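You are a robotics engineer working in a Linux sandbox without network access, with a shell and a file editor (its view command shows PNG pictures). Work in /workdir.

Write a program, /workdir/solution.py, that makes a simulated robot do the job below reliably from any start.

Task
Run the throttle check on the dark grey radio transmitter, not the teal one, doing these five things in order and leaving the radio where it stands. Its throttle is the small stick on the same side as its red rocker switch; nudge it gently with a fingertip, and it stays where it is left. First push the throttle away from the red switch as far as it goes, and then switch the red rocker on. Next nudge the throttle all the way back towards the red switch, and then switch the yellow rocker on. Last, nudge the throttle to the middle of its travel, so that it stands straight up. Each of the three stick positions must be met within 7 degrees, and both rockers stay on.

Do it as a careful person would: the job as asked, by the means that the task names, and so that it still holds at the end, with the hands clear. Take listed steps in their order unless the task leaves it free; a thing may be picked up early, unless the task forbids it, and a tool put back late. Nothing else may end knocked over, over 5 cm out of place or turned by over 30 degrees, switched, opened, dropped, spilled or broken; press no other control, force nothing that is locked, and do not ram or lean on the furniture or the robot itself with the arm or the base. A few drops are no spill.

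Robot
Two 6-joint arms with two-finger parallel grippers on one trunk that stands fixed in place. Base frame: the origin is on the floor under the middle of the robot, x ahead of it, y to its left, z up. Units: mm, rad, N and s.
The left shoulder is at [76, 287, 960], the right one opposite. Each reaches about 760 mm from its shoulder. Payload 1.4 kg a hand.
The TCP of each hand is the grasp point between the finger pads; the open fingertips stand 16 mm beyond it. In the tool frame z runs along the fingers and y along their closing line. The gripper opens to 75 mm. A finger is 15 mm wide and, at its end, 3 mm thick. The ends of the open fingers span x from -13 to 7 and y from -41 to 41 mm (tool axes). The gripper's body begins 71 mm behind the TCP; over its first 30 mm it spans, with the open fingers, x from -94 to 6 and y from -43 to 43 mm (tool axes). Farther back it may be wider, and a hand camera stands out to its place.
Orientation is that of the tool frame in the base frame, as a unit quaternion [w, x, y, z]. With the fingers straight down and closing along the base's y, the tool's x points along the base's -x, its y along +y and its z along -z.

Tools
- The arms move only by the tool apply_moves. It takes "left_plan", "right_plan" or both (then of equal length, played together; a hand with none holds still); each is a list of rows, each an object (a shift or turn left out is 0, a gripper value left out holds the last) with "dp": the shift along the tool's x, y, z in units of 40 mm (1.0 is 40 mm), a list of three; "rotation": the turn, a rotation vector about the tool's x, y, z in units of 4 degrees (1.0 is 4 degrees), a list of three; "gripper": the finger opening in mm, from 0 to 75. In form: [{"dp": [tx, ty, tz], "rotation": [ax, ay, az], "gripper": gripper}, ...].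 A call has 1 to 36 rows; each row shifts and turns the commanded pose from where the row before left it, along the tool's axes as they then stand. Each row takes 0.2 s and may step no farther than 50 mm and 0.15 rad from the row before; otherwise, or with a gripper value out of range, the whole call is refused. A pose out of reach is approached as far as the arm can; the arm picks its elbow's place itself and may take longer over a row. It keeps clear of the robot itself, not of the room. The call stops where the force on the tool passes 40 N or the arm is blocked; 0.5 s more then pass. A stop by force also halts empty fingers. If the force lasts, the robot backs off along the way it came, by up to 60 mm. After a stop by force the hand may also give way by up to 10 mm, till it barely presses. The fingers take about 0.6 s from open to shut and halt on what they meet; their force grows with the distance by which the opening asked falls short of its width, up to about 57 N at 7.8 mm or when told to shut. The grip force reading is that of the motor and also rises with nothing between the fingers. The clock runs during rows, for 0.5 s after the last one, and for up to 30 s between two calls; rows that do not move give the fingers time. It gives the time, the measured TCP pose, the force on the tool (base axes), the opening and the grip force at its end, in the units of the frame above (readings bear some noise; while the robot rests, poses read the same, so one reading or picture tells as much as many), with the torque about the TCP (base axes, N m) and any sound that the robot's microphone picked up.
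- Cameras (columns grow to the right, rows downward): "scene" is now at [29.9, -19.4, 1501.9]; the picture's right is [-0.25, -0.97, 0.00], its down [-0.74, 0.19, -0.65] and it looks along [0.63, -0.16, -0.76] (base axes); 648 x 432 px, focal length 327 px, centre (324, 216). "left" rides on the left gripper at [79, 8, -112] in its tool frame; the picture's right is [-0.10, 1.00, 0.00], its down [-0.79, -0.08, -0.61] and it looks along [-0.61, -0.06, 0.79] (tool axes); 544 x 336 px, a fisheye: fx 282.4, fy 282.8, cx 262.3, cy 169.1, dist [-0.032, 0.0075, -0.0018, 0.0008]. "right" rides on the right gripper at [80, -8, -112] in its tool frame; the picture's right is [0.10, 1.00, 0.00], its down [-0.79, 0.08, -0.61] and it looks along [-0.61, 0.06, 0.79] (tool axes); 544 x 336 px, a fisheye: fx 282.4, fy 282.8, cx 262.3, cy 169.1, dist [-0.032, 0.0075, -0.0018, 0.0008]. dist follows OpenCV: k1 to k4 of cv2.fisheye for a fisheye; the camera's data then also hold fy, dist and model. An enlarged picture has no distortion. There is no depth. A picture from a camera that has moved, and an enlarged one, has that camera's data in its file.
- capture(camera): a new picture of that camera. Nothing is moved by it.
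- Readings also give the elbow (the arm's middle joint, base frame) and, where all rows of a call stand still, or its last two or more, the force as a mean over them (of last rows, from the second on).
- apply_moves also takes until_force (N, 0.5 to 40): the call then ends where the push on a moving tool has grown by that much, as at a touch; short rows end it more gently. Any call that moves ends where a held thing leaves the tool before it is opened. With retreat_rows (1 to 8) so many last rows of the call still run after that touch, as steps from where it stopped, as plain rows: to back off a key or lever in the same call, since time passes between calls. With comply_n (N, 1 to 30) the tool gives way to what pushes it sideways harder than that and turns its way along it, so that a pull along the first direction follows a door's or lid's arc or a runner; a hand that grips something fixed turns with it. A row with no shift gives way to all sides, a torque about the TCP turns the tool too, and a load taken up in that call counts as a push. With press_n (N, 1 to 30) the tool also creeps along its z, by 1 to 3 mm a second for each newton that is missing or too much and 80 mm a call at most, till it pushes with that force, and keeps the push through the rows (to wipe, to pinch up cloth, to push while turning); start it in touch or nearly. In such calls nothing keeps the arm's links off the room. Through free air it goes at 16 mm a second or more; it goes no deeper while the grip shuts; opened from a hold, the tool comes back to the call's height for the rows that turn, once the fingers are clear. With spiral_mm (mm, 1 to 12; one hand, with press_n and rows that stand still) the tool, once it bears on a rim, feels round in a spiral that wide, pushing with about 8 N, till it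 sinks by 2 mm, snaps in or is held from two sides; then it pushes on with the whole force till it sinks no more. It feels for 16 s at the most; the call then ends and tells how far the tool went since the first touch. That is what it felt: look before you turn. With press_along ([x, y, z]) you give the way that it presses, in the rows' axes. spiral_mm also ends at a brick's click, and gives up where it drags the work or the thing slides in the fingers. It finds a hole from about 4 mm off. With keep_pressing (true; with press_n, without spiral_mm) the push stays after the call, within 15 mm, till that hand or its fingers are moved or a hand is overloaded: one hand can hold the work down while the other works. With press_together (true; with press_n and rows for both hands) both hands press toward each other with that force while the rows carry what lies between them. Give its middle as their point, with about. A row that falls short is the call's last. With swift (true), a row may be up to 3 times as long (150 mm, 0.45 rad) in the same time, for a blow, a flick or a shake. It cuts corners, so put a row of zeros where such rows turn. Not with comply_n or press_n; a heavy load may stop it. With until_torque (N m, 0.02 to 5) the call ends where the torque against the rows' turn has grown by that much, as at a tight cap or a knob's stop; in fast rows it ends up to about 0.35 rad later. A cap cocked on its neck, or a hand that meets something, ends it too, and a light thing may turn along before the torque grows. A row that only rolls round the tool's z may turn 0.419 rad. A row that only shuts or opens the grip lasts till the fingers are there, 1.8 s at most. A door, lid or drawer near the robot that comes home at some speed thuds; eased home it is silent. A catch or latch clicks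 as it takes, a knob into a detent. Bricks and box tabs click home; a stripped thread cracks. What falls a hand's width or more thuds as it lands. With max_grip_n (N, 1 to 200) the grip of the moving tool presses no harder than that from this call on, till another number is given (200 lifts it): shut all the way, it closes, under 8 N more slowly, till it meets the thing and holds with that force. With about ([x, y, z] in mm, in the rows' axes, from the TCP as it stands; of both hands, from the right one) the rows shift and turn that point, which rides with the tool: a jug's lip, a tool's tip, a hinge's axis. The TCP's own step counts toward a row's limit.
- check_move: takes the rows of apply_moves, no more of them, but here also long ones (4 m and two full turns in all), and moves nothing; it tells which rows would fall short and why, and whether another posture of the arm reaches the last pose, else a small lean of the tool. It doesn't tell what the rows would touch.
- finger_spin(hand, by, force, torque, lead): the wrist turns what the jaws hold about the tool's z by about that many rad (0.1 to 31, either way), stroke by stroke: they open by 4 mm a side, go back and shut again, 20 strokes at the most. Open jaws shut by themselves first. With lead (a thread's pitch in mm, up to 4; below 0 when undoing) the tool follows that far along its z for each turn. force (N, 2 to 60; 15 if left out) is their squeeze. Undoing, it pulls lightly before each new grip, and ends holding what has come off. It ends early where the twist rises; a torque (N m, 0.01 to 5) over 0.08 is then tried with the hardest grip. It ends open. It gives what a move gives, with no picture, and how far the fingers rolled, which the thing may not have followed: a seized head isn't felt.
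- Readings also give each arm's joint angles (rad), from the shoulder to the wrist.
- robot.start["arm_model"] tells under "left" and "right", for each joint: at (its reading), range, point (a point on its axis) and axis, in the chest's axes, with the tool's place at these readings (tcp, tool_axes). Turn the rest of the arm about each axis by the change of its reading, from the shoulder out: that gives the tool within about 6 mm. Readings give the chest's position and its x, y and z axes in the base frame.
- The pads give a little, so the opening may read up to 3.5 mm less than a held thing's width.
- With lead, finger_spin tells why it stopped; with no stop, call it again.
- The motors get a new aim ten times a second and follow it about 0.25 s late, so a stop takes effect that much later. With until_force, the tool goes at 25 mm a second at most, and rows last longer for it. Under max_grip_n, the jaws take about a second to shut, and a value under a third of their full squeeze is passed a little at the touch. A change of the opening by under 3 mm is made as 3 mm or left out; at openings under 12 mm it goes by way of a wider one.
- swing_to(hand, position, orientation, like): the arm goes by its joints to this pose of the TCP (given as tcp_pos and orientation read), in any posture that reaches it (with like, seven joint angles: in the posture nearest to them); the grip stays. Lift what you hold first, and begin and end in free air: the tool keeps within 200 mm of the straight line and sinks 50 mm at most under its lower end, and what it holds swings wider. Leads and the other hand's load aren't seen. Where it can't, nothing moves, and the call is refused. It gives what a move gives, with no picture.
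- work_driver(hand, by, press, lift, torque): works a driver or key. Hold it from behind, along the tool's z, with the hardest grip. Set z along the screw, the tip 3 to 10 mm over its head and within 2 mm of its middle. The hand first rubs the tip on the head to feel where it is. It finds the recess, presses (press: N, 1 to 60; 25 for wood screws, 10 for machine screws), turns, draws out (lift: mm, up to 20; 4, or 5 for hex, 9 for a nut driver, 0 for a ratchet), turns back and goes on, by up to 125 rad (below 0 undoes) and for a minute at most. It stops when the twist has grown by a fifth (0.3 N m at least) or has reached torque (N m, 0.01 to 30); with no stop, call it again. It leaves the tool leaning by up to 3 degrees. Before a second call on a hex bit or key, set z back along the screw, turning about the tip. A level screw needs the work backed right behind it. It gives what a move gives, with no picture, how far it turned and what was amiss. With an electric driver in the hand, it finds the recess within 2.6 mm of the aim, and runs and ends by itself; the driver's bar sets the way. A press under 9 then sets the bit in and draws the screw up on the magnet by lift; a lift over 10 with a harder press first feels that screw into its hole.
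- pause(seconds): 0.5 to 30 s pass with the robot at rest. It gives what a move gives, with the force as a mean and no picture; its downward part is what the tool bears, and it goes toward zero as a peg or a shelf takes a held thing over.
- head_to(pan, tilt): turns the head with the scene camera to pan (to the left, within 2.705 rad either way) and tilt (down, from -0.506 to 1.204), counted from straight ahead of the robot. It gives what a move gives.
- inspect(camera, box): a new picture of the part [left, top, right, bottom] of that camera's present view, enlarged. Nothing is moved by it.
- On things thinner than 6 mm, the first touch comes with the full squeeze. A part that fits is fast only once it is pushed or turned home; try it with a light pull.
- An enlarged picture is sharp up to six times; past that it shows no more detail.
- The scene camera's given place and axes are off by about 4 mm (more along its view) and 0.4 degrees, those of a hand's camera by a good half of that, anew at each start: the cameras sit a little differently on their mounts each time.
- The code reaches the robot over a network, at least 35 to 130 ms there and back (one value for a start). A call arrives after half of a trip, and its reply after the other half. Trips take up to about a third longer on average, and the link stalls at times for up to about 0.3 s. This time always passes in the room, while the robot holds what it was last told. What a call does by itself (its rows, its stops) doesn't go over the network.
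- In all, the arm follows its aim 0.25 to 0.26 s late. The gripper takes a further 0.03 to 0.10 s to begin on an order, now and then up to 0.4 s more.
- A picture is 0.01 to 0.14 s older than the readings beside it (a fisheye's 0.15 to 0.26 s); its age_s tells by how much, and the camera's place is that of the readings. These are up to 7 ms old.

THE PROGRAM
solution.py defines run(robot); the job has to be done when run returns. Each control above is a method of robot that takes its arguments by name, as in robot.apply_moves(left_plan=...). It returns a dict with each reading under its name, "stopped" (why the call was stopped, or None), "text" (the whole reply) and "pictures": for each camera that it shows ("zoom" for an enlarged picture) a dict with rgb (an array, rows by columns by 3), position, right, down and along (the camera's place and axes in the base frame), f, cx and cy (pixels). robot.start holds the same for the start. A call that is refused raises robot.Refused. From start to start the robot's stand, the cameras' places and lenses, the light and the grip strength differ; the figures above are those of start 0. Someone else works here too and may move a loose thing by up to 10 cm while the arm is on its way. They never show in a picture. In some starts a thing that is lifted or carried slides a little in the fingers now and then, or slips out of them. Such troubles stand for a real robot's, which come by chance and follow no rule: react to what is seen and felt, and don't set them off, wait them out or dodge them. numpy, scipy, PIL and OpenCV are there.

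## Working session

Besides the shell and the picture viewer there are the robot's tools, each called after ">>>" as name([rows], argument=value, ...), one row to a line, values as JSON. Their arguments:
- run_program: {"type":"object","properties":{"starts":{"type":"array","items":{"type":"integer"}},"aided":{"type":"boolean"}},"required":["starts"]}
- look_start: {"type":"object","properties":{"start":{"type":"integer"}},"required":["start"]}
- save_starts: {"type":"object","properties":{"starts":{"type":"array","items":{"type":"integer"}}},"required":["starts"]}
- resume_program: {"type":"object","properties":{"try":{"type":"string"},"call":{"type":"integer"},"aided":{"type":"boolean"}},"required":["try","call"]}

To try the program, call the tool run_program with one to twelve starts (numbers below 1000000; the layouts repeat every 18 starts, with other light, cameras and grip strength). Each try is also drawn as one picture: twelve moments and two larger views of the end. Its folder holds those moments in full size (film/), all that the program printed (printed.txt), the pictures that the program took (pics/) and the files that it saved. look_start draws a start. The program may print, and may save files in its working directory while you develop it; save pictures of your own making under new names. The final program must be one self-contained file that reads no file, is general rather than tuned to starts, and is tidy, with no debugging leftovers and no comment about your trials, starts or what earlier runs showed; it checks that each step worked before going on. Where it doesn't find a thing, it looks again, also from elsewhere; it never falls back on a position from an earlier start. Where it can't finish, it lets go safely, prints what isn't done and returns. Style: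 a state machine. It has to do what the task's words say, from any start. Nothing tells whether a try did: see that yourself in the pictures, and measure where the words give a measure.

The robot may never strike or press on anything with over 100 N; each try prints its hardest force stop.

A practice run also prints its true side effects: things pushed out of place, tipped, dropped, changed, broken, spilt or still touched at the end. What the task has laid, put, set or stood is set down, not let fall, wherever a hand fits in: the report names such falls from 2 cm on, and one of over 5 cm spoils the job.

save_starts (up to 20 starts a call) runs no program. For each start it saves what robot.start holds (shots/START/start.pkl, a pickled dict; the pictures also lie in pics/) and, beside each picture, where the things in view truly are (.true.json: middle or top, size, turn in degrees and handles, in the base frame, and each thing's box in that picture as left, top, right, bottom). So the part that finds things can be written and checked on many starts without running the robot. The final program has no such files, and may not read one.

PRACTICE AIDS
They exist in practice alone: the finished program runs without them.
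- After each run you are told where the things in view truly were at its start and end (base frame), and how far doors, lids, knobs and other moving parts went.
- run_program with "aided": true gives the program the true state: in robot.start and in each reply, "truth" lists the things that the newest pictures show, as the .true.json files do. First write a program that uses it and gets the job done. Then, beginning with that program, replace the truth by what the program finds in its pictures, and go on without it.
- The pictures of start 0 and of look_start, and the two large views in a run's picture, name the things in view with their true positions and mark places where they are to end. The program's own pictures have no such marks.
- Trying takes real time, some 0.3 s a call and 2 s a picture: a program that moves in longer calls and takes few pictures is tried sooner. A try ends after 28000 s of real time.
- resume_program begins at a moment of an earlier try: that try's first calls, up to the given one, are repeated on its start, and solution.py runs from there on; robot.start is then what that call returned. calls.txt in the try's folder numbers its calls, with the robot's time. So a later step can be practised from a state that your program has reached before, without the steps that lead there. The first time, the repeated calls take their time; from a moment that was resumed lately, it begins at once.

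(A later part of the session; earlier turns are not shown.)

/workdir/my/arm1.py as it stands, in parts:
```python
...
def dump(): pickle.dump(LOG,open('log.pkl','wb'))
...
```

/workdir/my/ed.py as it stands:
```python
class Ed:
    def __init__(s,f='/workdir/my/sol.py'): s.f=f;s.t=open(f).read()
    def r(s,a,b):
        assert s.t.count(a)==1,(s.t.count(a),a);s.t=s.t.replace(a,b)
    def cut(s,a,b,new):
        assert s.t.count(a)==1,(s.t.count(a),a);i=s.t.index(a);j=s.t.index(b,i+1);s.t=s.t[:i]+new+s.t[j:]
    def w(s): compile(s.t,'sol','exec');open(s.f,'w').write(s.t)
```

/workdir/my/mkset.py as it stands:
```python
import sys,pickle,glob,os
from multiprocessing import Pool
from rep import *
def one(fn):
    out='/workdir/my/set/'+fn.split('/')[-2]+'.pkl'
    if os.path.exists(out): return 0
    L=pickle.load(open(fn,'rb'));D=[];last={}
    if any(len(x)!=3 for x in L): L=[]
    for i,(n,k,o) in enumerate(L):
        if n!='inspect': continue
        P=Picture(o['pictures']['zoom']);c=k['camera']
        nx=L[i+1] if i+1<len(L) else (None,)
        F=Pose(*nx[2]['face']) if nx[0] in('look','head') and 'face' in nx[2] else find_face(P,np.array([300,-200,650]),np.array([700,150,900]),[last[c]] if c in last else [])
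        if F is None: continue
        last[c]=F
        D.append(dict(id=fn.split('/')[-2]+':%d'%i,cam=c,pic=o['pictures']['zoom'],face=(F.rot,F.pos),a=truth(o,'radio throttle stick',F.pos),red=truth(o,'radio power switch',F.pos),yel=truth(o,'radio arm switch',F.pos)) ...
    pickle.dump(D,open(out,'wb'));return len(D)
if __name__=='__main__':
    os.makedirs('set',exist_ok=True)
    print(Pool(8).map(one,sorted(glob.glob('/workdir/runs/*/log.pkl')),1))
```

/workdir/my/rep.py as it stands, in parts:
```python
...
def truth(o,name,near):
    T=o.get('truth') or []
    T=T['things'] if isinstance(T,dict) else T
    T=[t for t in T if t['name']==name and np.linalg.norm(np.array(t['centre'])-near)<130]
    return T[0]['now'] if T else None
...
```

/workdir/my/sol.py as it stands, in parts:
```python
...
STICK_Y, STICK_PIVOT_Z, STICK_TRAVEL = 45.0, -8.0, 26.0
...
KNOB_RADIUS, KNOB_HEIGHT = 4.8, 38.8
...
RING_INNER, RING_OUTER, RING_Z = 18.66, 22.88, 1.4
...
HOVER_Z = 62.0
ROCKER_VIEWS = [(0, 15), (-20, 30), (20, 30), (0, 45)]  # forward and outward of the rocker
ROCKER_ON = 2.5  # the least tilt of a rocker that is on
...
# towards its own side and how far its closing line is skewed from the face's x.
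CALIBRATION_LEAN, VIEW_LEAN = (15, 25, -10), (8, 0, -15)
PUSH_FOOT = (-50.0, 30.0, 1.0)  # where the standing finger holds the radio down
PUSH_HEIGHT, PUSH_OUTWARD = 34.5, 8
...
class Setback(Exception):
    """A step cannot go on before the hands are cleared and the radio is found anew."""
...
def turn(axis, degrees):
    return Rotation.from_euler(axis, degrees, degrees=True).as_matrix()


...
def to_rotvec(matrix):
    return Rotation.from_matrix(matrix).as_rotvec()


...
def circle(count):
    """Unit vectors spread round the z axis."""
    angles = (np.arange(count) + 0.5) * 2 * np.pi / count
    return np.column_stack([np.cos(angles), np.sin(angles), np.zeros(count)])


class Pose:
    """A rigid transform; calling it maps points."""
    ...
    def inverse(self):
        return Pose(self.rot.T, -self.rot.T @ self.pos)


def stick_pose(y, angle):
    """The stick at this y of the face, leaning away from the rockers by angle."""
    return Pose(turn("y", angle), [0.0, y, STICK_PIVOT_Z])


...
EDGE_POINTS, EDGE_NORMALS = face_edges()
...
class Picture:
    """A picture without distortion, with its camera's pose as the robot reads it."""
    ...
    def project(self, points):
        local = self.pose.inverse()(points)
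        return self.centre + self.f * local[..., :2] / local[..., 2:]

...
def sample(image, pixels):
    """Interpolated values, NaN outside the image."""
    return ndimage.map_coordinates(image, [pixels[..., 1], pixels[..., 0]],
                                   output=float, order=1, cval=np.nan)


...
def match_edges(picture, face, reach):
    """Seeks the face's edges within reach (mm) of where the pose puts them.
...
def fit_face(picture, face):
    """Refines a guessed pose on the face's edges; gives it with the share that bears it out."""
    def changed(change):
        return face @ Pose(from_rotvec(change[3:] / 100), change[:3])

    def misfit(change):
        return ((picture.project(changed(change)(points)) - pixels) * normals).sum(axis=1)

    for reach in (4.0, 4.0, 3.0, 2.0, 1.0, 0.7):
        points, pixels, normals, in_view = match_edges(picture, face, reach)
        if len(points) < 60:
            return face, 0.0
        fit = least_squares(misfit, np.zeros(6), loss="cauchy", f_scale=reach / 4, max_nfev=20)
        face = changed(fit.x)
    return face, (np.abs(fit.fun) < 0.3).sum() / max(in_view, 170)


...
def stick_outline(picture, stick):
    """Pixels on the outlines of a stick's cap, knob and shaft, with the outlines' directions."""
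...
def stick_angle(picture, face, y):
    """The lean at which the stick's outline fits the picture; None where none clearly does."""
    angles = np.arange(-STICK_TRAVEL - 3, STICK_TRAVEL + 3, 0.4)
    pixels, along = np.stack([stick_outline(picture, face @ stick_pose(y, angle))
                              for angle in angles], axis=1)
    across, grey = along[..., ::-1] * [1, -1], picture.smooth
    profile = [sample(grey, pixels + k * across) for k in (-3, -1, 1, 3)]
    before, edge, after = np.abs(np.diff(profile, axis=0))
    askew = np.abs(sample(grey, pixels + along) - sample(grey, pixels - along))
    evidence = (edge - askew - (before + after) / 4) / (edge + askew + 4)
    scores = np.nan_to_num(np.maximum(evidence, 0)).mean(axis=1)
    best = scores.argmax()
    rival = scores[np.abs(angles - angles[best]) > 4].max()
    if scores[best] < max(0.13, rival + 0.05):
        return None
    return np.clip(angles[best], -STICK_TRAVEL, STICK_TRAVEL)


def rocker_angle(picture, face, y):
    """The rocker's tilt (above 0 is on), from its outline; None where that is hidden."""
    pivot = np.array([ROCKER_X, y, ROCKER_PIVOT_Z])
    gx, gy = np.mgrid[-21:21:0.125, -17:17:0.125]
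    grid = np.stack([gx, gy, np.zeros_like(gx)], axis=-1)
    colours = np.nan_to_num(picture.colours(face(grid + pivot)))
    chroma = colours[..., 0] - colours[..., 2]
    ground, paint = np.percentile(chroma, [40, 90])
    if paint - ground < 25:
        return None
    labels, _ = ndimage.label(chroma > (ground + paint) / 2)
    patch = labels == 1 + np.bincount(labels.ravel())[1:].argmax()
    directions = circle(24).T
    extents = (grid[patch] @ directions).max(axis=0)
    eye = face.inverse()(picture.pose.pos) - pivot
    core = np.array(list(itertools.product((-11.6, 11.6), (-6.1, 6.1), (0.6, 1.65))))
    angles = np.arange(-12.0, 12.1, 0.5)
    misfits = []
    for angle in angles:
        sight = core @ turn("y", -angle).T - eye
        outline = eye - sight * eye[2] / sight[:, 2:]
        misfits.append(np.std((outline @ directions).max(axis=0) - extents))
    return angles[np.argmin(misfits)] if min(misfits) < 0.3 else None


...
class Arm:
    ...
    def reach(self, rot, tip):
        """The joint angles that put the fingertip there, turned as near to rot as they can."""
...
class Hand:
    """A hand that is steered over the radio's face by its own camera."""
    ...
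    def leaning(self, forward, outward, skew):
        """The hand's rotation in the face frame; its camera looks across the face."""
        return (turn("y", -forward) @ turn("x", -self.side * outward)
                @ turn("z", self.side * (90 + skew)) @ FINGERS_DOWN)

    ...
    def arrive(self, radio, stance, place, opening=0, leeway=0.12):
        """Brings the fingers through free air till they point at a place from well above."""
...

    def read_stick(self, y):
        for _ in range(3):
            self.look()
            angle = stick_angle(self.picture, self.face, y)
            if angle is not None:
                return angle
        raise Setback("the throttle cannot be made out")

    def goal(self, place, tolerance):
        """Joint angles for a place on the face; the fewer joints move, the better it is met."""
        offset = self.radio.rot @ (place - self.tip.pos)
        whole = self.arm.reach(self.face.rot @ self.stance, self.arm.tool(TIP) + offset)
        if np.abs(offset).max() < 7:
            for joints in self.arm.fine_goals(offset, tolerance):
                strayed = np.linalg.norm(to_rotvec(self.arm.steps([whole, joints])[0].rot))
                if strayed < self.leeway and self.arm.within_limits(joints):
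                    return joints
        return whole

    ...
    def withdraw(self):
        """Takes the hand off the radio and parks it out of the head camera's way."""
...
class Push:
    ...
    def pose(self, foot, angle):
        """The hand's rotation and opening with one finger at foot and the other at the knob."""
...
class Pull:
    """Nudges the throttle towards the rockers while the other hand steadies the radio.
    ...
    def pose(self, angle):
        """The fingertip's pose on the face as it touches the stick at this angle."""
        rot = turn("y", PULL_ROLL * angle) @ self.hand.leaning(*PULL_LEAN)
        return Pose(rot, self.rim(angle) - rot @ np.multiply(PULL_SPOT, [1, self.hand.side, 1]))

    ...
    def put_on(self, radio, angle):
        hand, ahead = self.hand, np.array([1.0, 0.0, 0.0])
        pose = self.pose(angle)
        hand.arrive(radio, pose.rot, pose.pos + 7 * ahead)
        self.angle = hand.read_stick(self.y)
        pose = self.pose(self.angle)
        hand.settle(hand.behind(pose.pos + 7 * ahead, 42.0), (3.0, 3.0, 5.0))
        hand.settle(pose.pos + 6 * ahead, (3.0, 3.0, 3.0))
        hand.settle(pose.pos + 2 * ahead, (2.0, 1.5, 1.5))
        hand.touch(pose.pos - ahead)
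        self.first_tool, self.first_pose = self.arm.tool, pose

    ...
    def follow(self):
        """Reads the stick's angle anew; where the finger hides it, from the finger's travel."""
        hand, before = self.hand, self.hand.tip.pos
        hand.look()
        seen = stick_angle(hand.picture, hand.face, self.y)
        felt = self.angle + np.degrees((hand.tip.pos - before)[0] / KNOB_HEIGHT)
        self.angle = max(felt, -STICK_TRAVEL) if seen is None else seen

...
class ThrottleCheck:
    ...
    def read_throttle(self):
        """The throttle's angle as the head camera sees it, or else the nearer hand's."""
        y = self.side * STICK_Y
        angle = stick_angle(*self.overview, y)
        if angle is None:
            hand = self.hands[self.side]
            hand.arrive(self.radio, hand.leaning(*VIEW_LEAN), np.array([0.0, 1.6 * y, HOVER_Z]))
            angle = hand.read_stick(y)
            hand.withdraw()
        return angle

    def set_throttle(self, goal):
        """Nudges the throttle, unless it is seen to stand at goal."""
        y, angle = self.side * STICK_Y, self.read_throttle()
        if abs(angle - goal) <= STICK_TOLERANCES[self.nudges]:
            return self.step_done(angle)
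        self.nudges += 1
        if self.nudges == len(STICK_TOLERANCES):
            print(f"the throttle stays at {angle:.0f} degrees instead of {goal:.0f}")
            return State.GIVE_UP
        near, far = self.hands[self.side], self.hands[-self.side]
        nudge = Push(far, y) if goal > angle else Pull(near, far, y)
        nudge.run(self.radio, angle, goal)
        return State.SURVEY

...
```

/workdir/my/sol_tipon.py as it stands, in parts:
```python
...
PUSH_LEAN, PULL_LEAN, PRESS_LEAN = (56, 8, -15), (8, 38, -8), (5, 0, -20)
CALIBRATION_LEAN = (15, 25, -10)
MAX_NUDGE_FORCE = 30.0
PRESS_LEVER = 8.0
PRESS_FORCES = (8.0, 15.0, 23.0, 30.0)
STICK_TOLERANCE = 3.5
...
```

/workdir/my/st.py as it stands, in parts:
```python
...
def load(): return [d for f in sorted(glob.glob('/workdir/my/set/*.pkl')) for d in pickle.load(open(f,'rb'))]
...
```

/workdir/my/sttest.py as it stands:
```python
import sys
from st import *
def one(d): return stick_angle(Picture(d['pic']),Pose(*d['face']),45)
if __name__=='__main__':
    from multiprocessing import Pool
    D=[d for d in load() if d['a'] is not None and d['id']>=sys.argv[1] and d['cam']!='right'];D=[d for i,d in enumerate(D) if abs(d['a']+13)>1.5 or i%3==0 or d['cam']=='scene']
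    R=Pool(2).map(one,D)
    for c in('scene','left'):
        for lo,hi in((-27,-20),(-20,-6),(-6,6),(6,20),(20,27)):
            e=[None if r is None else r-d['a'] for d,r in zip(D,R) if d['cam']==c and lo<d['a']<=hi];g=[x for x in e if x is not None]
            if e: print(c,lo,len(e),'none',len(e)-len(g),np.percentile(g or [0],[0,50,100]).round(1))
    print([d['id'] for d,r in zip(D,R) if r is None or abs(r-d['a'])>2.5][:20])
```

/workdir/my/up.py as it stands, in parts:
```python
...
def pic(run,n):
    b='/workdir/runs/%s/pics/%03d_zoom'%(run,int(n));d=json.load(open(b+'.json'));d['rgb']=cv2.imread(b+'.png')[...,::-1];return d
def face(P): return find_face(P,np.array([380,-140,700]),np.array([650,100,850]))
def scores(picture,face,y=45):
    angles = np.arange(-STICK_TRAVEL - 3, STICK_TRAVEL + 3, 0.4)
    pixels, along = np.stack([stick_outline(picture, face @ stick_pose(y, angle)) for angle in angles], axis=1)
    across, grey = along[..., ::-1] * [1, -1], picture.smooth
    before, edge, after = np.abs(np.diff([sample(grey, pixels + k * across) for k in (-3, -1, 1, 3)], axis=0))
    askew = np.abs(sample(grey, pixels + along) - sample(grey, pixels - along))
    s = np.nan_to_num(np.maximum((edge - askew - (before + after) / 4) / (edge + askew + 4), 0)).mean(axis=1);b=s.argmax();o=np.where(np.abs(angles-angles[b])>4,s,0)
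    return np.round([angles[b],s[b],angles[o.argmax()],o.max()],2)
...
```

View /workdir/my/m.png

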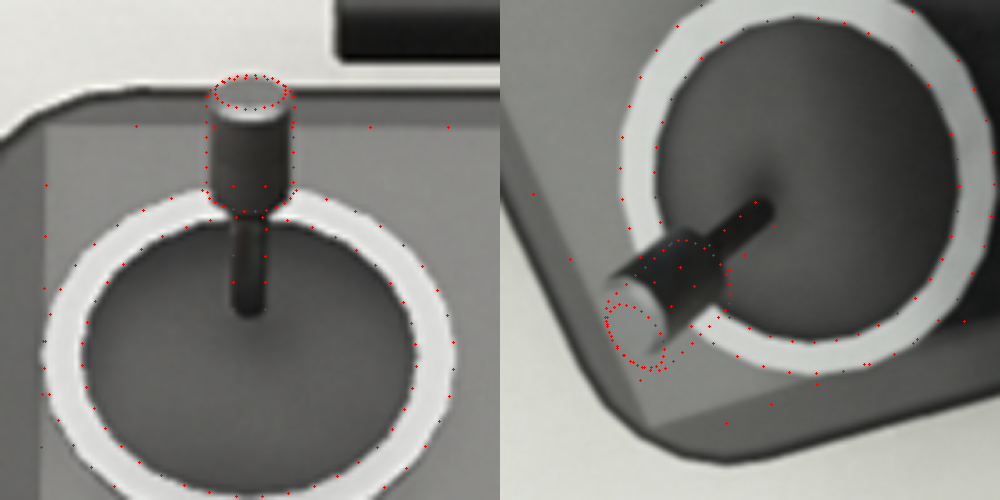

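```bash
cd /workdir/my && python3 - <<'E'
from up import *
for n in (198,200):
    P=Picture(pic('029_start663',n));F=face(P)
    for ax,t in(('x',0),('x',4),('x',-4),('y',4),('y',-4)):
        G,s=fit_face(P,F@Pose(turn(ax,t),[0,0,0]));print(n,ax,t,round(s,2),np.degrees(to_rotvec(G.rot)).round(1),G.inverse()(P.pose([0,-17,147])).round(1),scores(P,G))
E
```

```text
198 x 0 0.46 [-1.6  2.2  6.2] [ 9.8 74.8 59.6] [ 1.4   0.1  27.4   0.09]
198 x 4 0.46 [-1.6  2.2  6.2] [ 9.8 74.8 59.6] [ 1.4   0.1  27.4   0.09]
198 x -4 0.46 [-1.6  2.2  6.2] [ 9.8 74.8 59.6] [ 1.4   0.1  27.4   0.09]
198 y 4 0.46 [-1.6  2.2  6.2] [ 9.8 74.8 59.6] [ 1.4   0.1  27.4   0.09]
198 y -4 0.46 [-1.6  2.2  6.2] [ 9.8 74.8 59.6] [ 1.4   0.1  27.4   0.09]
200 x 0 0.46 [-1.5  2.3  6.2] [ 9.8 74.8 59.5] [ 1.4   0.1  27.4   0.09]
200 x 4 0.46 [-1.5  2.3  6.2] [ 9.8 74.8 59.5] [ 1.4   0.1  27.4   0.09]
200 x -4 0.46 [-1.5  2.3  6.2] [ 9.8 74.8 59.5] [ 1.4   0.1  27.4   0.09]
200 y 4 0.46 [-1.5  2.3  6.2] [ 9.8 74.8 59.5] [ 1.4   0.1  27.4   0.09]
200 y -4 0.46 [-1.5  2.3  6.2] [ 9.8 74.8 59.5] [ 1.4   0.1  27.4   0.09]
```

```bash
cd /workdir/my && python3 - <<'E'
from up import *
P=Picture(pic('029_start663',200));F=face(P);z=1.6
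im=cv2.resize(P.rgb,None,fx=z,fy=z,interpolation=cv2.INTER_CUBIC)
for p in P.project(F(EDGE_POINTS)): cv2.circle(im,tuple(np.round(p*z+.3).astype(int)),1,(255,0,0),-1)
for p in match_edges(P,F,4.)[1]: cv2.circle(im,tuple(np.round(p*z+.3).astype(int)),1,(0,255,0),-1)
cv2.imwrite('m.png',im[:620,100:800,::-1]);print(P.rgb.shape)
E
```

```text
(544, 544, 3)
```

View /workdir/my/m.png

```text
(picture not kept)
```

```bash
cd /workdir/my && python3 mkset.py >/dev/null; cat > cov.py <<'E'
import pickle,glob,collections,sys
from sol import *
G=collections.defaultdict(list)
for fn in sorted(glob.glob('/workdir/runs/%s*/log.pkl'%sys.argv[1])):
    L=pickle.load(open(fn,'rb'))
    for i,(n,k,o) in enumerate(L):
        if n=='look' and o['who'] in('arrive','settle','touch'):
            P=Picture(L[i-1][2]['pictures']['zoom']);F=Pose(*o['face']);pts,pix,nr,iv=match_edges(P,F,.7);p=pts[np.abs(((P.project(F(pts))-pix)*nr).sum(1))<.3]
            ring=max((np.linalg.norm(p[:,:2]-[0,y],axis=1)<23).sum() for y in(45,-45));z=o['stance'][:,2]
            G[k[0],int(round(np.degrees(np.arcsin(abs(z[1])))/10)*10),'high' if o['tip'][1][2]>45 else 'low'].append((iv,len(p),len(p)-ring))
for k in sorted(G): print(k,len(G[k]),np.min(G[k],0),np.median(G[k],0))
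E
python3 cov.py '02[78]'; cat > st5.py <<'E'
from st import *
import up
A=np.arange(-29,29,.4)
def feats(d):
    P=Picture(d['pic']);F=Pose(*d['face']) if d['face'] else up.face(P)
    p,t=np.stack([stick_outline(P,F@stick_pose(45,a)) for a in A],axis=1);n=t[...,::-1]*[1,-1];g=P.smooth
    m=np.gradient(np.array([P.project((F@stick_pose(45,a))([0,0,35])) for a in A]),axis=0);m/=np.linalg.norm(m,axis=1,keepdims=True)
    return np.array([sample(g,p+k*n) for k in range(-3,4)]+[sample(g,p+t)-sample(g,p-t),np.abs((n*m[:,None]).sum(-1))],np.float32)
if __name__=='__main__':
    from multiprocessing import Pool
    D=[d for d in load() if d['a'] is not None and d['id']>'024'];D=[d for d in D if d['cam']=='scene']+[d for d in D if d['cam']=='left'][::2]
    D.append(dict(id='663',cam='scene',a=26,pic=up.pic('029_start663',196),face=None))
    pickle.dump([(d['id'],d['cam'],d['a'],x) for d,x in zip(D,Pool(2).map(feats,D))],open('feats.pkl','wb'))
E
OMP_NUM_THREADS=1 python3 st5.py; cat > st6.py <<'E'
import pickle,numpy as np
X=pickle.load(open('feats.pkl','rb'));A=np.arange(-29,29,.4)
def sc(f,w0,kn):
    ac=np.abs(f[4]-f[2]);nb=(np.abs(f[6]-f[4])+np.abs(f[2]-f[0]))/2;w=w0+f[8]
    return (np.nan_to_num(np.maximum((ac-np.abs(f[7])-kn*nb)/(ac+np.abs(f[7])+4),0))*w).sum(1)/w.sum(1)
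for p in[(99,.5),(.5,.5),(.1,.5),(99,0),(.1,0),(.1,1)]:
  for cam in('scene','left'):
    R=[]
    for id,c,a,f in X:
        if c==cam: s=sc(f,*p);b=s.argmax();C=np.clip(A,-26,26);R.append((C[b]-a,s[b],s[b]-s[np.abs(C-C[b])>4].max()))
    R=np.array(R);bad=np.abs(R[:,0])>2.5
    print(p,cam,len(R),'bad',bad.sum(),R[bad,2].max().round(2) if bad.any() else '','rms %.2f'%R[~bad,0].std(),'margin',np.percentile(R[~bad,2],[0,3,10,50]).round(2))
E
python3 st6.py
```

```text
('l', 0, 'high') 19 [124 111  37] [165. 150.  75.]
('l', 0, 'low') 42 [184 169  91] [194. 178. 101.]
('l', 40, 'high') 12 [212 149  73] [227.5 169.5  94. ]
('l', 40, 'low') 69 [218 141  68] [237. 157.  85.]
('r', 0, 'high') 17 [129 116  43] [169. 156.  81.]
('r', 0, 'low') 43 [184 163  90] [194. 175. 102.]
('r', 10, 'high') 2 [272 232 157] [272.  233.  157.5]
('r', 10, 'low') 6 [272 184 110] [272.  193.5 118.5]
('r', 20, 'high') 29 [269 207 133] [272. 228. 151.]
('r', 20, 'low') 107 [272 141  79] [272. 187. 116.]
(99, 0.5) scene 127 bad 1 0.04 rms 0.32 margin [0.03 0.07 0.11 0.25]
(99, 0.5) left 250 bad 0  rms 0.54 margin [0.02 0.07 0.11 0.17]
(0.5, 0.5) scene 127 bad 1 0.03 rms 0.34 margin [0.07 0.12 0.15 0.25]
(0.5, 0.5) left 250 bad 3 0.01 rms 0.59 margin [0.01 0.06 0.09 0.17]
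(0.1, 0.5) scene 127 bad 1 0.02 rms 0.34 margin [0.09 0.14 0.17 0.24]
(0.1, 0.5) left 250 bad 4 0.03 rms 0.63 margin [0.01 0.04 0.07 0.15]
(99, 0) scene 127 bad 34 0.26 rms 0.38 margin [0.02 0.04 0.08 0.34]
(99, 0) left 250 bad 0  rms 0.57 margin [0.03 0.07 0.13 0.19]
(0.1, 0) scene 127 bad 30 0.32 rms 0.32 margin [0.04 0.05 0.09 0.3 ]
(0.1, 0) left 250 bad 6 0.25 rms 0.61 margin [0.03 0.08 0.12 0.18]
(0.1, 1) scene 127 bad 2 0.06 rms 0.28 margin [0.07 0.12 0.14 0.19]
(0.1, 1) left 250 bad 6 0.05 rms 0.72 margin [0.   0.01 0.05 0.11]
```

```bash
cd /workdir/my && python3 - <<'E'
from ed import *
e=Ed()
e.r('''    return face, (np.abs(fit.fun) < 0.3).sum() / max(in_view, 170)
''','''    agreeing = points[np.abs(fit.fun) < 0.3]
    beyond_one_ring = min((np.linalg.norm(agreeing - [0, y, RING_Z], axis=1) > RING_OUTER + 0.1).sum()
                          for y in (STICK_Y, -STICK_Y))
    return face, len(agreeing) / max(in_view, 170) if beyond_one_ring >= 25 else 0.0
'''.replace('''    beyond_one_ring = min((np.linalg.norm(agreeing - [0, y, RING_Z], axis=1) > RING_OUTER + 0.1).sum()
                          for y in (STICK_Y, -STICK_Y))
    return face, len(agreeing) / max(in_view, 170) if beyond_one_ring >= 25 else 0.0
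''','''    ring_ys = agreeing[agreeing[:, 2] == RING_Z, 1]
    if len(agreeing) < max((ring_ys > 0).sum(), (ring_ys < 0).sum()) + 25:
        return face, 0.0  # one ring alone doesn't fix the pose
    return face, len(agreeing) / max(in_view, 170)
'''))
e.cut('''    scores = np.nan_to_num(np.maximum(evidence, 0)).mean(axis=1)''','def rocker_angle(','''    motion = np.gradient(pixels.mean(axis=1, keepdims=True), axis=0)
    telling = np.abs((across * motion).sum(axis=2)) / np.linalg.norm(motion, axis=2)
    scores = np.average(np.nan_to_num(np.maximum(evidence, 0)), axis=1, weights=0.5 + telling)
    angles, best = np.clip(angles, -STICK_TRAVEL, STICK_TRAVEL), scores.argmax()
    rival = scores[np.abs(angles - angles[best]) > 4].max()
    return angles[best] if scores[best] > max(0.13, rival + 0.05) else None


''')
e.cut('''    def read_stick(self, y):''','''    def goal(self, place''','')
e.r('''        self.angle = hand.read_stick(self.y)
''','''        seen = stick_angle(hand.picture, hand.face, self.y)
        self.angle = angle if seen is None else seen
''')
e.cut('''        y = self.side * STICK_Y
        angle = stick_angle(*self.overview, y)
        if angle is None:''','''    def set_throttle(''','''        hand, y, views = self.hands[self.side], self.side * STICK_Y, list(STICK_VIEWS)
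        angle = stick_angle(*self.overview, y)
        while angle is None:
            if not views:
                raise Setback("the throttle cannot be made out")
            lean, dx, dy = views.pop(0)
            place = np.array([dx, y + self.side * dy, HOVER_Z])
            hand.arrive(self.radio, hand.leaning(*lean), place)
            angle = stick_angle(hand.picture, hand.face, y)
        hand.withdraw()
        return angle

''')
e.r('''CALIBRATION_LEAN, VIEW_LEAN = (15, 25, -10), (8, 0, -15)
''','''CALIBRATION_LEAN = (15, 25, -10)
STICK_VIEWS = [((8, 35, -8), 25, 25),  # a lean, and a place forward and outward of the stick
               ((20, 30, -10), -15, 15), ((8, 15, -15), 0, 0)]
''')
e.r("ROCKER_VIEWS = [(0, 15), (-20, 30), (20, 30), (0, 45)]","ROCKER_VIEWS = [(0, -3), (-20, 0), (20, 0), (0, 12)]")
e.w()
E
python3 mock.py | tail -1; OMP_NUM_THREADS=1 python3 sttest.py 026; python3 - <<'E'
from up import *
import pickle
for n in(196,200):
    P=Picture(pic('029_start663',n));F=face(P);print(F and stick_angle(P,F,45))
class R: start=pickle.load(open('../shots/0/start.pkl','rb'))
h=Hand(R,'left')
for o in([550,0,778],[492,-50,778],[492,0,778]): print([h.arm.reach(h.leaning(*l),np.add(o,[dx,45+dy,62]))[2].round(2) for l,dx,dy in STICK_VIEWS])
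E
cat > exp.py <<'E'
_sa=stick_angle;_n=[0]
def stick_angle(p,f,y):
    a=_sa(p,f,y)
    if _sys._getframe(1).f_code.co_name!='read_throttle': return a
    _n[0]+=1;print('-' if a is None else round(a,1),end=' ')
    return a if _n[0]%4==0 else None
E
cat sol.py dev.py exp.py > ../solution.py
```

```text
done: last look with the hands clear (+0.9 degrees)
scene -27 41 none 0 [-0.4  0.   0.2]
scene -20 14 none 0 [-0.8 -0.4 -0.2]
scene -6 21 none 0 [-0.8 -0.3  0.1]
scene 6 3 none 0 [-1.9 -0.3  1.2]
scene 20 37 none 1 [0. 0. 1.]
left -27 28 none 16 [-0.2  0.5  0.9]
left -20 62 none 2 [-0.8 -0.3  1.5]
left -6 13 none 0 [-0.3  0.1  2.1]
left 6 47 none 0 [-1.5 -0.   3.7]
left 20 278 none 0 [-1.8  0.   1.4]
['026_start1:190', '026_start1:202', '026_start3:177', '026_start3:181', '026_start3:183', '026_start4:189', '027_start4:190', '027_start6:193', '027_start6:195', '027_start6:197', '027_start7:187', '027_start8:182', '027_start9:191', '027_start9:195', '027_start9:197', '027_start9:199', '028_start0:339', '028_start1:73', '028_start1:340', '028_start1:344']
26.0
None
[np.float64(1.0), np.float64(1.59), np.float64(0.94)]
[np.float64(1.42), np.float64(1.83), np.float64(1.26)]
[np.float64(1.47), np.float64(1.9), np.float64(1.4)]
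```

```bash
cd /workdir/my && python3 - <<'E'
from ed import *
e=Ed()
e.r("(hand.tip.pos - before)[0] / KNOB_HEIGHT)","(hand.tip.pos - before)[0] / (KNOB_HEIGHT + KNOB_RADIUS))")
e.w()
E
python3 mock.py | tail -1; cat sol.py dev.py exp.py > ../solution.py
```

```text
done: last look with the hands clear (+0.9 degrees)
```

>>> run_program(starts=[663], aided=true)

```text
start 663: the program ran to its end; ended at 372 s after 306 calls; force stops 0; side effects: none; picture: runs/030_start663/film.png
truly, at the start (base frame, mm): radio power switch middle [442.0, 2.0, 783.0], turned to -7.0 degrees (shut -7.0, open 7.0); radio arm switch middle [442.0, -102.0, 783.0], turned to -7.0 degrees (shut -7.0, open 7.0); battery pack middle [420.0, 150.0, 759.0], turned 0.0 degrees; radio roll stick middle [492.0, -95.0, 801.0], turned to 0.0 degrees (shut -26.0, open 26.0); radio power switch middle [442.0, -298.0, 783.0], turned to -7.0 degrees (shut -7.0, open 7.0); radio throttle stick middle [479.0, -305.0, 797.0], turned to -26.0 degrees (shut -26.0, open 26.0); radio transmitter middle [483.0, -50.0, 759.0], turned -90.0 degrees; sign stand middle [423.0, 350.0, 781.0], turned -90.0 degrees; battery pack middle [560.0, 150.0, 762.0], turned -6.0 degrees; radio bind button middle [496.0, -350.0, 781.0], slid to -0.0 (shut 0.0, open 3.0); radio transmitter middle [483.0, -350.0, 759.0], turned -90.0 degrees; radio arm switch middle [442.0, -402.0, 783.0], turned to -7.0 degrees (shut -7.0, open 7.0); radio roll stick middle [492.0, -395.0, 801.0], turned to 0.0 degrees (shut -26.0, open 26.0); video goggles middle [627.0, 309.0, 789.0], turned -80.0 degrees
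truly, at the end (base frame, mm): radio throttle stick middle [494.0, -5.0, 801.0], turned to 1.6 degrees (shut -26.0, open 26.0); radio power switch middle [443.0, 2.0, 783.0], turned to 7.0 degrees (shut -7.0, open 7.0); radio arm switch middle [443.0, -102.0, 783.0], turned to 7.0 degrees (shut -7.0, open 7.0); radio power switch middle [442.0, -298.0, 783.0], turned to -7.0 degrees (shut -7.0, open 7.0); sign stand middle [423.0, 350.0, 781.0], turned -90.0 degrees; radio throttle stick middle [479.0, -305.0, 797.0], turned to -26.0 degrees (shut -26.0, open 26.0); radio arm switch middle [442.0, -402.0, 783.0], turned to -7.0 degrees (shut -7.0, open 7.0); radio roll stick middle [492.0, -395.0, 801.0], turned to 0.0 degrees (shut -26.0, open 26.0); radio transmitter middle [483.0, -350.0, 759.0], turned -90.0 degrees; battery pack middle [420.0, 150.0, 759.0], turned 0.0 degrees; radio bind button middle [496.0, -350.0, 781.0], slid to -0.0 (shut 0.0, open 3.0); radio roll stick middle [493.0, -95.0, 801.0], turned to -0.1 degrees (shut -26.0, open 26.0); radio transmitter middle [485.0, -50.0, 759.0], turned -90.0 degrees; radio bind button middle [497.0, -50.0, 781.0], slid to -0.0 (shut 0.0, open 3.0); battery pack middle [560.0, 150.0, 762.0], turned -6.0 degrees; video goggles middle [627.0, 309.0, 789.0], turned -80.0 degrees
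truly, parts that move: radio power switch turns from -7 (shut) to 7 (open) degrees: -7 at the start, -7 to -7 on the way, -7 at the end; radio arm switch turns from -7 (shut) to 7 (open) degrees: -7 at the start, -7 to -7 on the way, -7 at the end; radio roll stick turns from -26 (shut) to 26 (open) degrees: 0 at the start, 0 to 0 on the way, 0 at the end; radio power switch turns from -7 (shut) to 7 (open) degrees: -7 at the start, -7 to -7 on the way, -7 at the end; radio throttle stick turns from -26 (shut) to 26 (open) degrees: -26 at the start, -26 to -26 on the way, -26 at the end; radio bind button slides from 0 (shut) to 3 (open) mm: -0 at the start, -0 to -0 on the way, -0 at the end; radio arm switch turns from -7 (shut) to 7 (open) degrees: -7 at the start, -7 to -7 on the way, -7 at the end; radio roll stick turns from -26 (shut) to 26 (open) degrees: 0 at the start, 0 to 0 on the way, 0 at the end
-13.4 -12.6 -13.4 -13.0 26.0 26.0 23.4 26.0 done: throttle pushed away from the red switch (+26.0 degrees)
done: red rocker switched on (+6.0 degrees)
26.0 26.0 23.0 26.0 -25.8 -26.0 -24.6 -26.0 done: throttle nudged back towards the red switch (-26.0 degrees)
done: yellow rocker switched on (+6.5 degrees)
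-25.8 -26.0 -25.4 -26.0 1.8 1.4 1.4 1.0 done: throttle nudged to the middle (+1.0 degrees)
1.4 1.4 0.6 1.4 done: last look with the hands clear (+1.4 degrees)
```

```bash
cd /workdir/my && cp sol.py ../solution.py; python3 sm.py 030; python3 cov.py 030
```

```text
030_start663 drift2 settle5 19:H-13.4/None push(n9 ->26 N27 slip0 h33-35 y3) 91:H26.0/26.0 click6 128:H26.0/26.0 pull(n41 F27 up-1..0 y1 dr9) 351:H-25.8/-26.0 click5 393:H-25.8/-26.0 push(n7 ->1 N27 slip-0 h34-36 y3) 453:H1.8/1.6 468:H1.4/1.6
('l', 0, 'high') 2 [197 177 103] [198.  177.5 103. ]
('l', 0, 'low') 3 [186 169  92] [188. 172.  94.]
('l', 10, 'high') 7 [183 160  85] [185. 167.  87.]
('l', 30, 'high') 14 [177 154  79] [191.  176.5  99.5]
('l', 40, 'high') 1 [206 139  65] [206. 139.  65.]
('l', 40, 'low') 8 [224 126  62] [226.5 130.5  65. ]
('r', 0, 'high') 2 [196 175 103] [201.5 181.  109. ]
('r', 0, 'low') 4 [193 174 100] [195.5 175.  101.5]
('r', 20, 'high') 3 [272 202 131] [272. 207. 132.]
('r', 20, 'low') 10 [272 138  76] [272.  172.  110.5]
```

```bash
cd /workdir/my && python3 tr.py 030_start663 130 350 none | awk 'NR>10 && (NR%3==0 || NR>36)' | cut -c1-75; python3 tr.py 030_start663 40 90 none | tail -3 | cut -c1-120
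```

```text
225 bear -21.8 F14.2/14.2 dr4 off -4.2 -1.1 -0.6 -26.0 @485 -50 -90
237 bear -21.7 F16.6/16.6 dr5 off -4.2 -1.1 -0.4 -26.0 @485 -50 -90
249 bear -21.7 F19.0/19.0 dr6 off -4.2 -1.1 -0.4 -26.0 @485 -50 -90
261 bear -21.8 F21.4/21.4 dr7 off -4.2 -1.1 -0.3 -26.0 @485 -50 -90
273 bear -21.9 F23.8/23.8 dr8 off -4.2 -1.0 -0.3 -26.0 @485 -50 -90
285 bear -21.9 F26.2/26.2 dr9 off -4.3 -1.1 -0.2 -26.0 @485 -50 -90
297 bear -22.0 F26.5/27.5 dr9 off -4.3 -1.1 -0.2 -26.0 @485 -50 -90
309 bear -22.0 F26.4/27.4 dr9 off -4.3 -1.1 -0.1 -26.0 @485 -50 -90
321 bear -22.1 F26.8/27.3 dr9 off -4.3 -1.1 -0.0 -26.0 @485 -50 -90
325 bear -22.1 F26.6/27.6 dr9 off -4.3 -1.1 -0.0 -26.0 @485 -50 -90
329 bear -22.1 F26.4/27.4 dr9 off -4.3 -1.1 0.0 -26.0 @485 -50 -90
333 bear -22.1 F26.7/27.2 dr9 off -4.3 -1.1 -0.0 -26.0 @485 -50 -90
337 bear -22.1 F26.5/27.5 dr9 off -4.3 -1.1 0.0 -26.0 @485 -50 -90
341 bear -22.1 F0.0/0.0 dr3 off -4.3 -1.1 0.0 -26.0 @485 -50 -90
75 push 12.4 (12.7) open 59/57.1 foot -52.5 30.2 on -1.3 34.3 F 3 -27 read -4 -2 25 @483 -50 -90
79 push 20.8 (21.2) open 63/61.3 foot -52.3 30.3 on -1.3 34.6 F 2 -27 read -5 -1 26 @483 -50 -90
83 push 25.9 (26.0) open 66/64.4 foot -53.1 30.0 on -1.2 34.5 F 2 -27 read -8 -1 27 @483 -50 -90
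```

```bash
cd /workdir/my && python3 - <<'E'
import pickle,glob
from rep import *
class R: start=pickle.load(open('../shots/0/start.pkl','rb'))
p=Pull(Hand(R,'left'),Hand(R,'right'),45)
for fn in sorted(glob.glob('/workdir/runs/02[678]*/log.pkl')+glob.glob('/workdir/runs/030*/log.pkl')):
    L=pickle.load(open(fn,'rb'));F=0;out=[];pa=None
    for i,(n,k,o) in enumerate(L):
        if n=='bear': F=o['force']
        if n=='look' and F>8:
            a=truth(L[i-1][2],'radio throttle stick',o['face'][1])
            if a is None or (pa is not None and (abs(a-pa)<1.5 or a>-8)): continue
            s=stick_angle(Picture(L[i-1][2]['pictures']['zoom']),Pose(*o['face']),45)
            pa=a;out.append('%.0f%s:%.1f'%(a,'?' if s is None else '',o['tip'][1][0]-p.pose(a).pos[0]))
    print(fn.split('/')[-2][:3]+fn.split('/')[-2][9:],' '.join(out))
E
```

```text
0261 26:-0.3 -15:-2.5 -24:-2.0 -26?:-1.8
0262 26:0.5 -17:-1.2 -24:-0.6 -26:-0.5
0263 26:-1.0 -14:-2.2 -24?:-2.8 -26?:-2.8
0264 25:0.3 -15:-1.4 -23:-0.8 -26?:-0.6
0274 26:-0.0 -15:-1.8 -22?:-1.5 -26:-1.4
0275 26:-0.1 -11:-2.0 -22:-1.8 -26:-1.7
0276 26:0.5 -23:-1.2 -26?:-0.8
0277 26:0.9 -16:-1.0 -23?:-0.2 -25:0.0
0278 26:-0.4 -17:-2.3 -25?:-2.1
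0279 26:-0.6 -18?:-2.6 -26?:-2.5
0280 26:-0.5 -16:-2.3 -18?:-1.1 -21:-1.2 -26:-1.4
0281 25:0.3 -19:-1.0 -21:-0.5 -24?:-0.6 -26?:-0.7
030663 26:0.0 -18?:-2.1 -26?:-1.6
```

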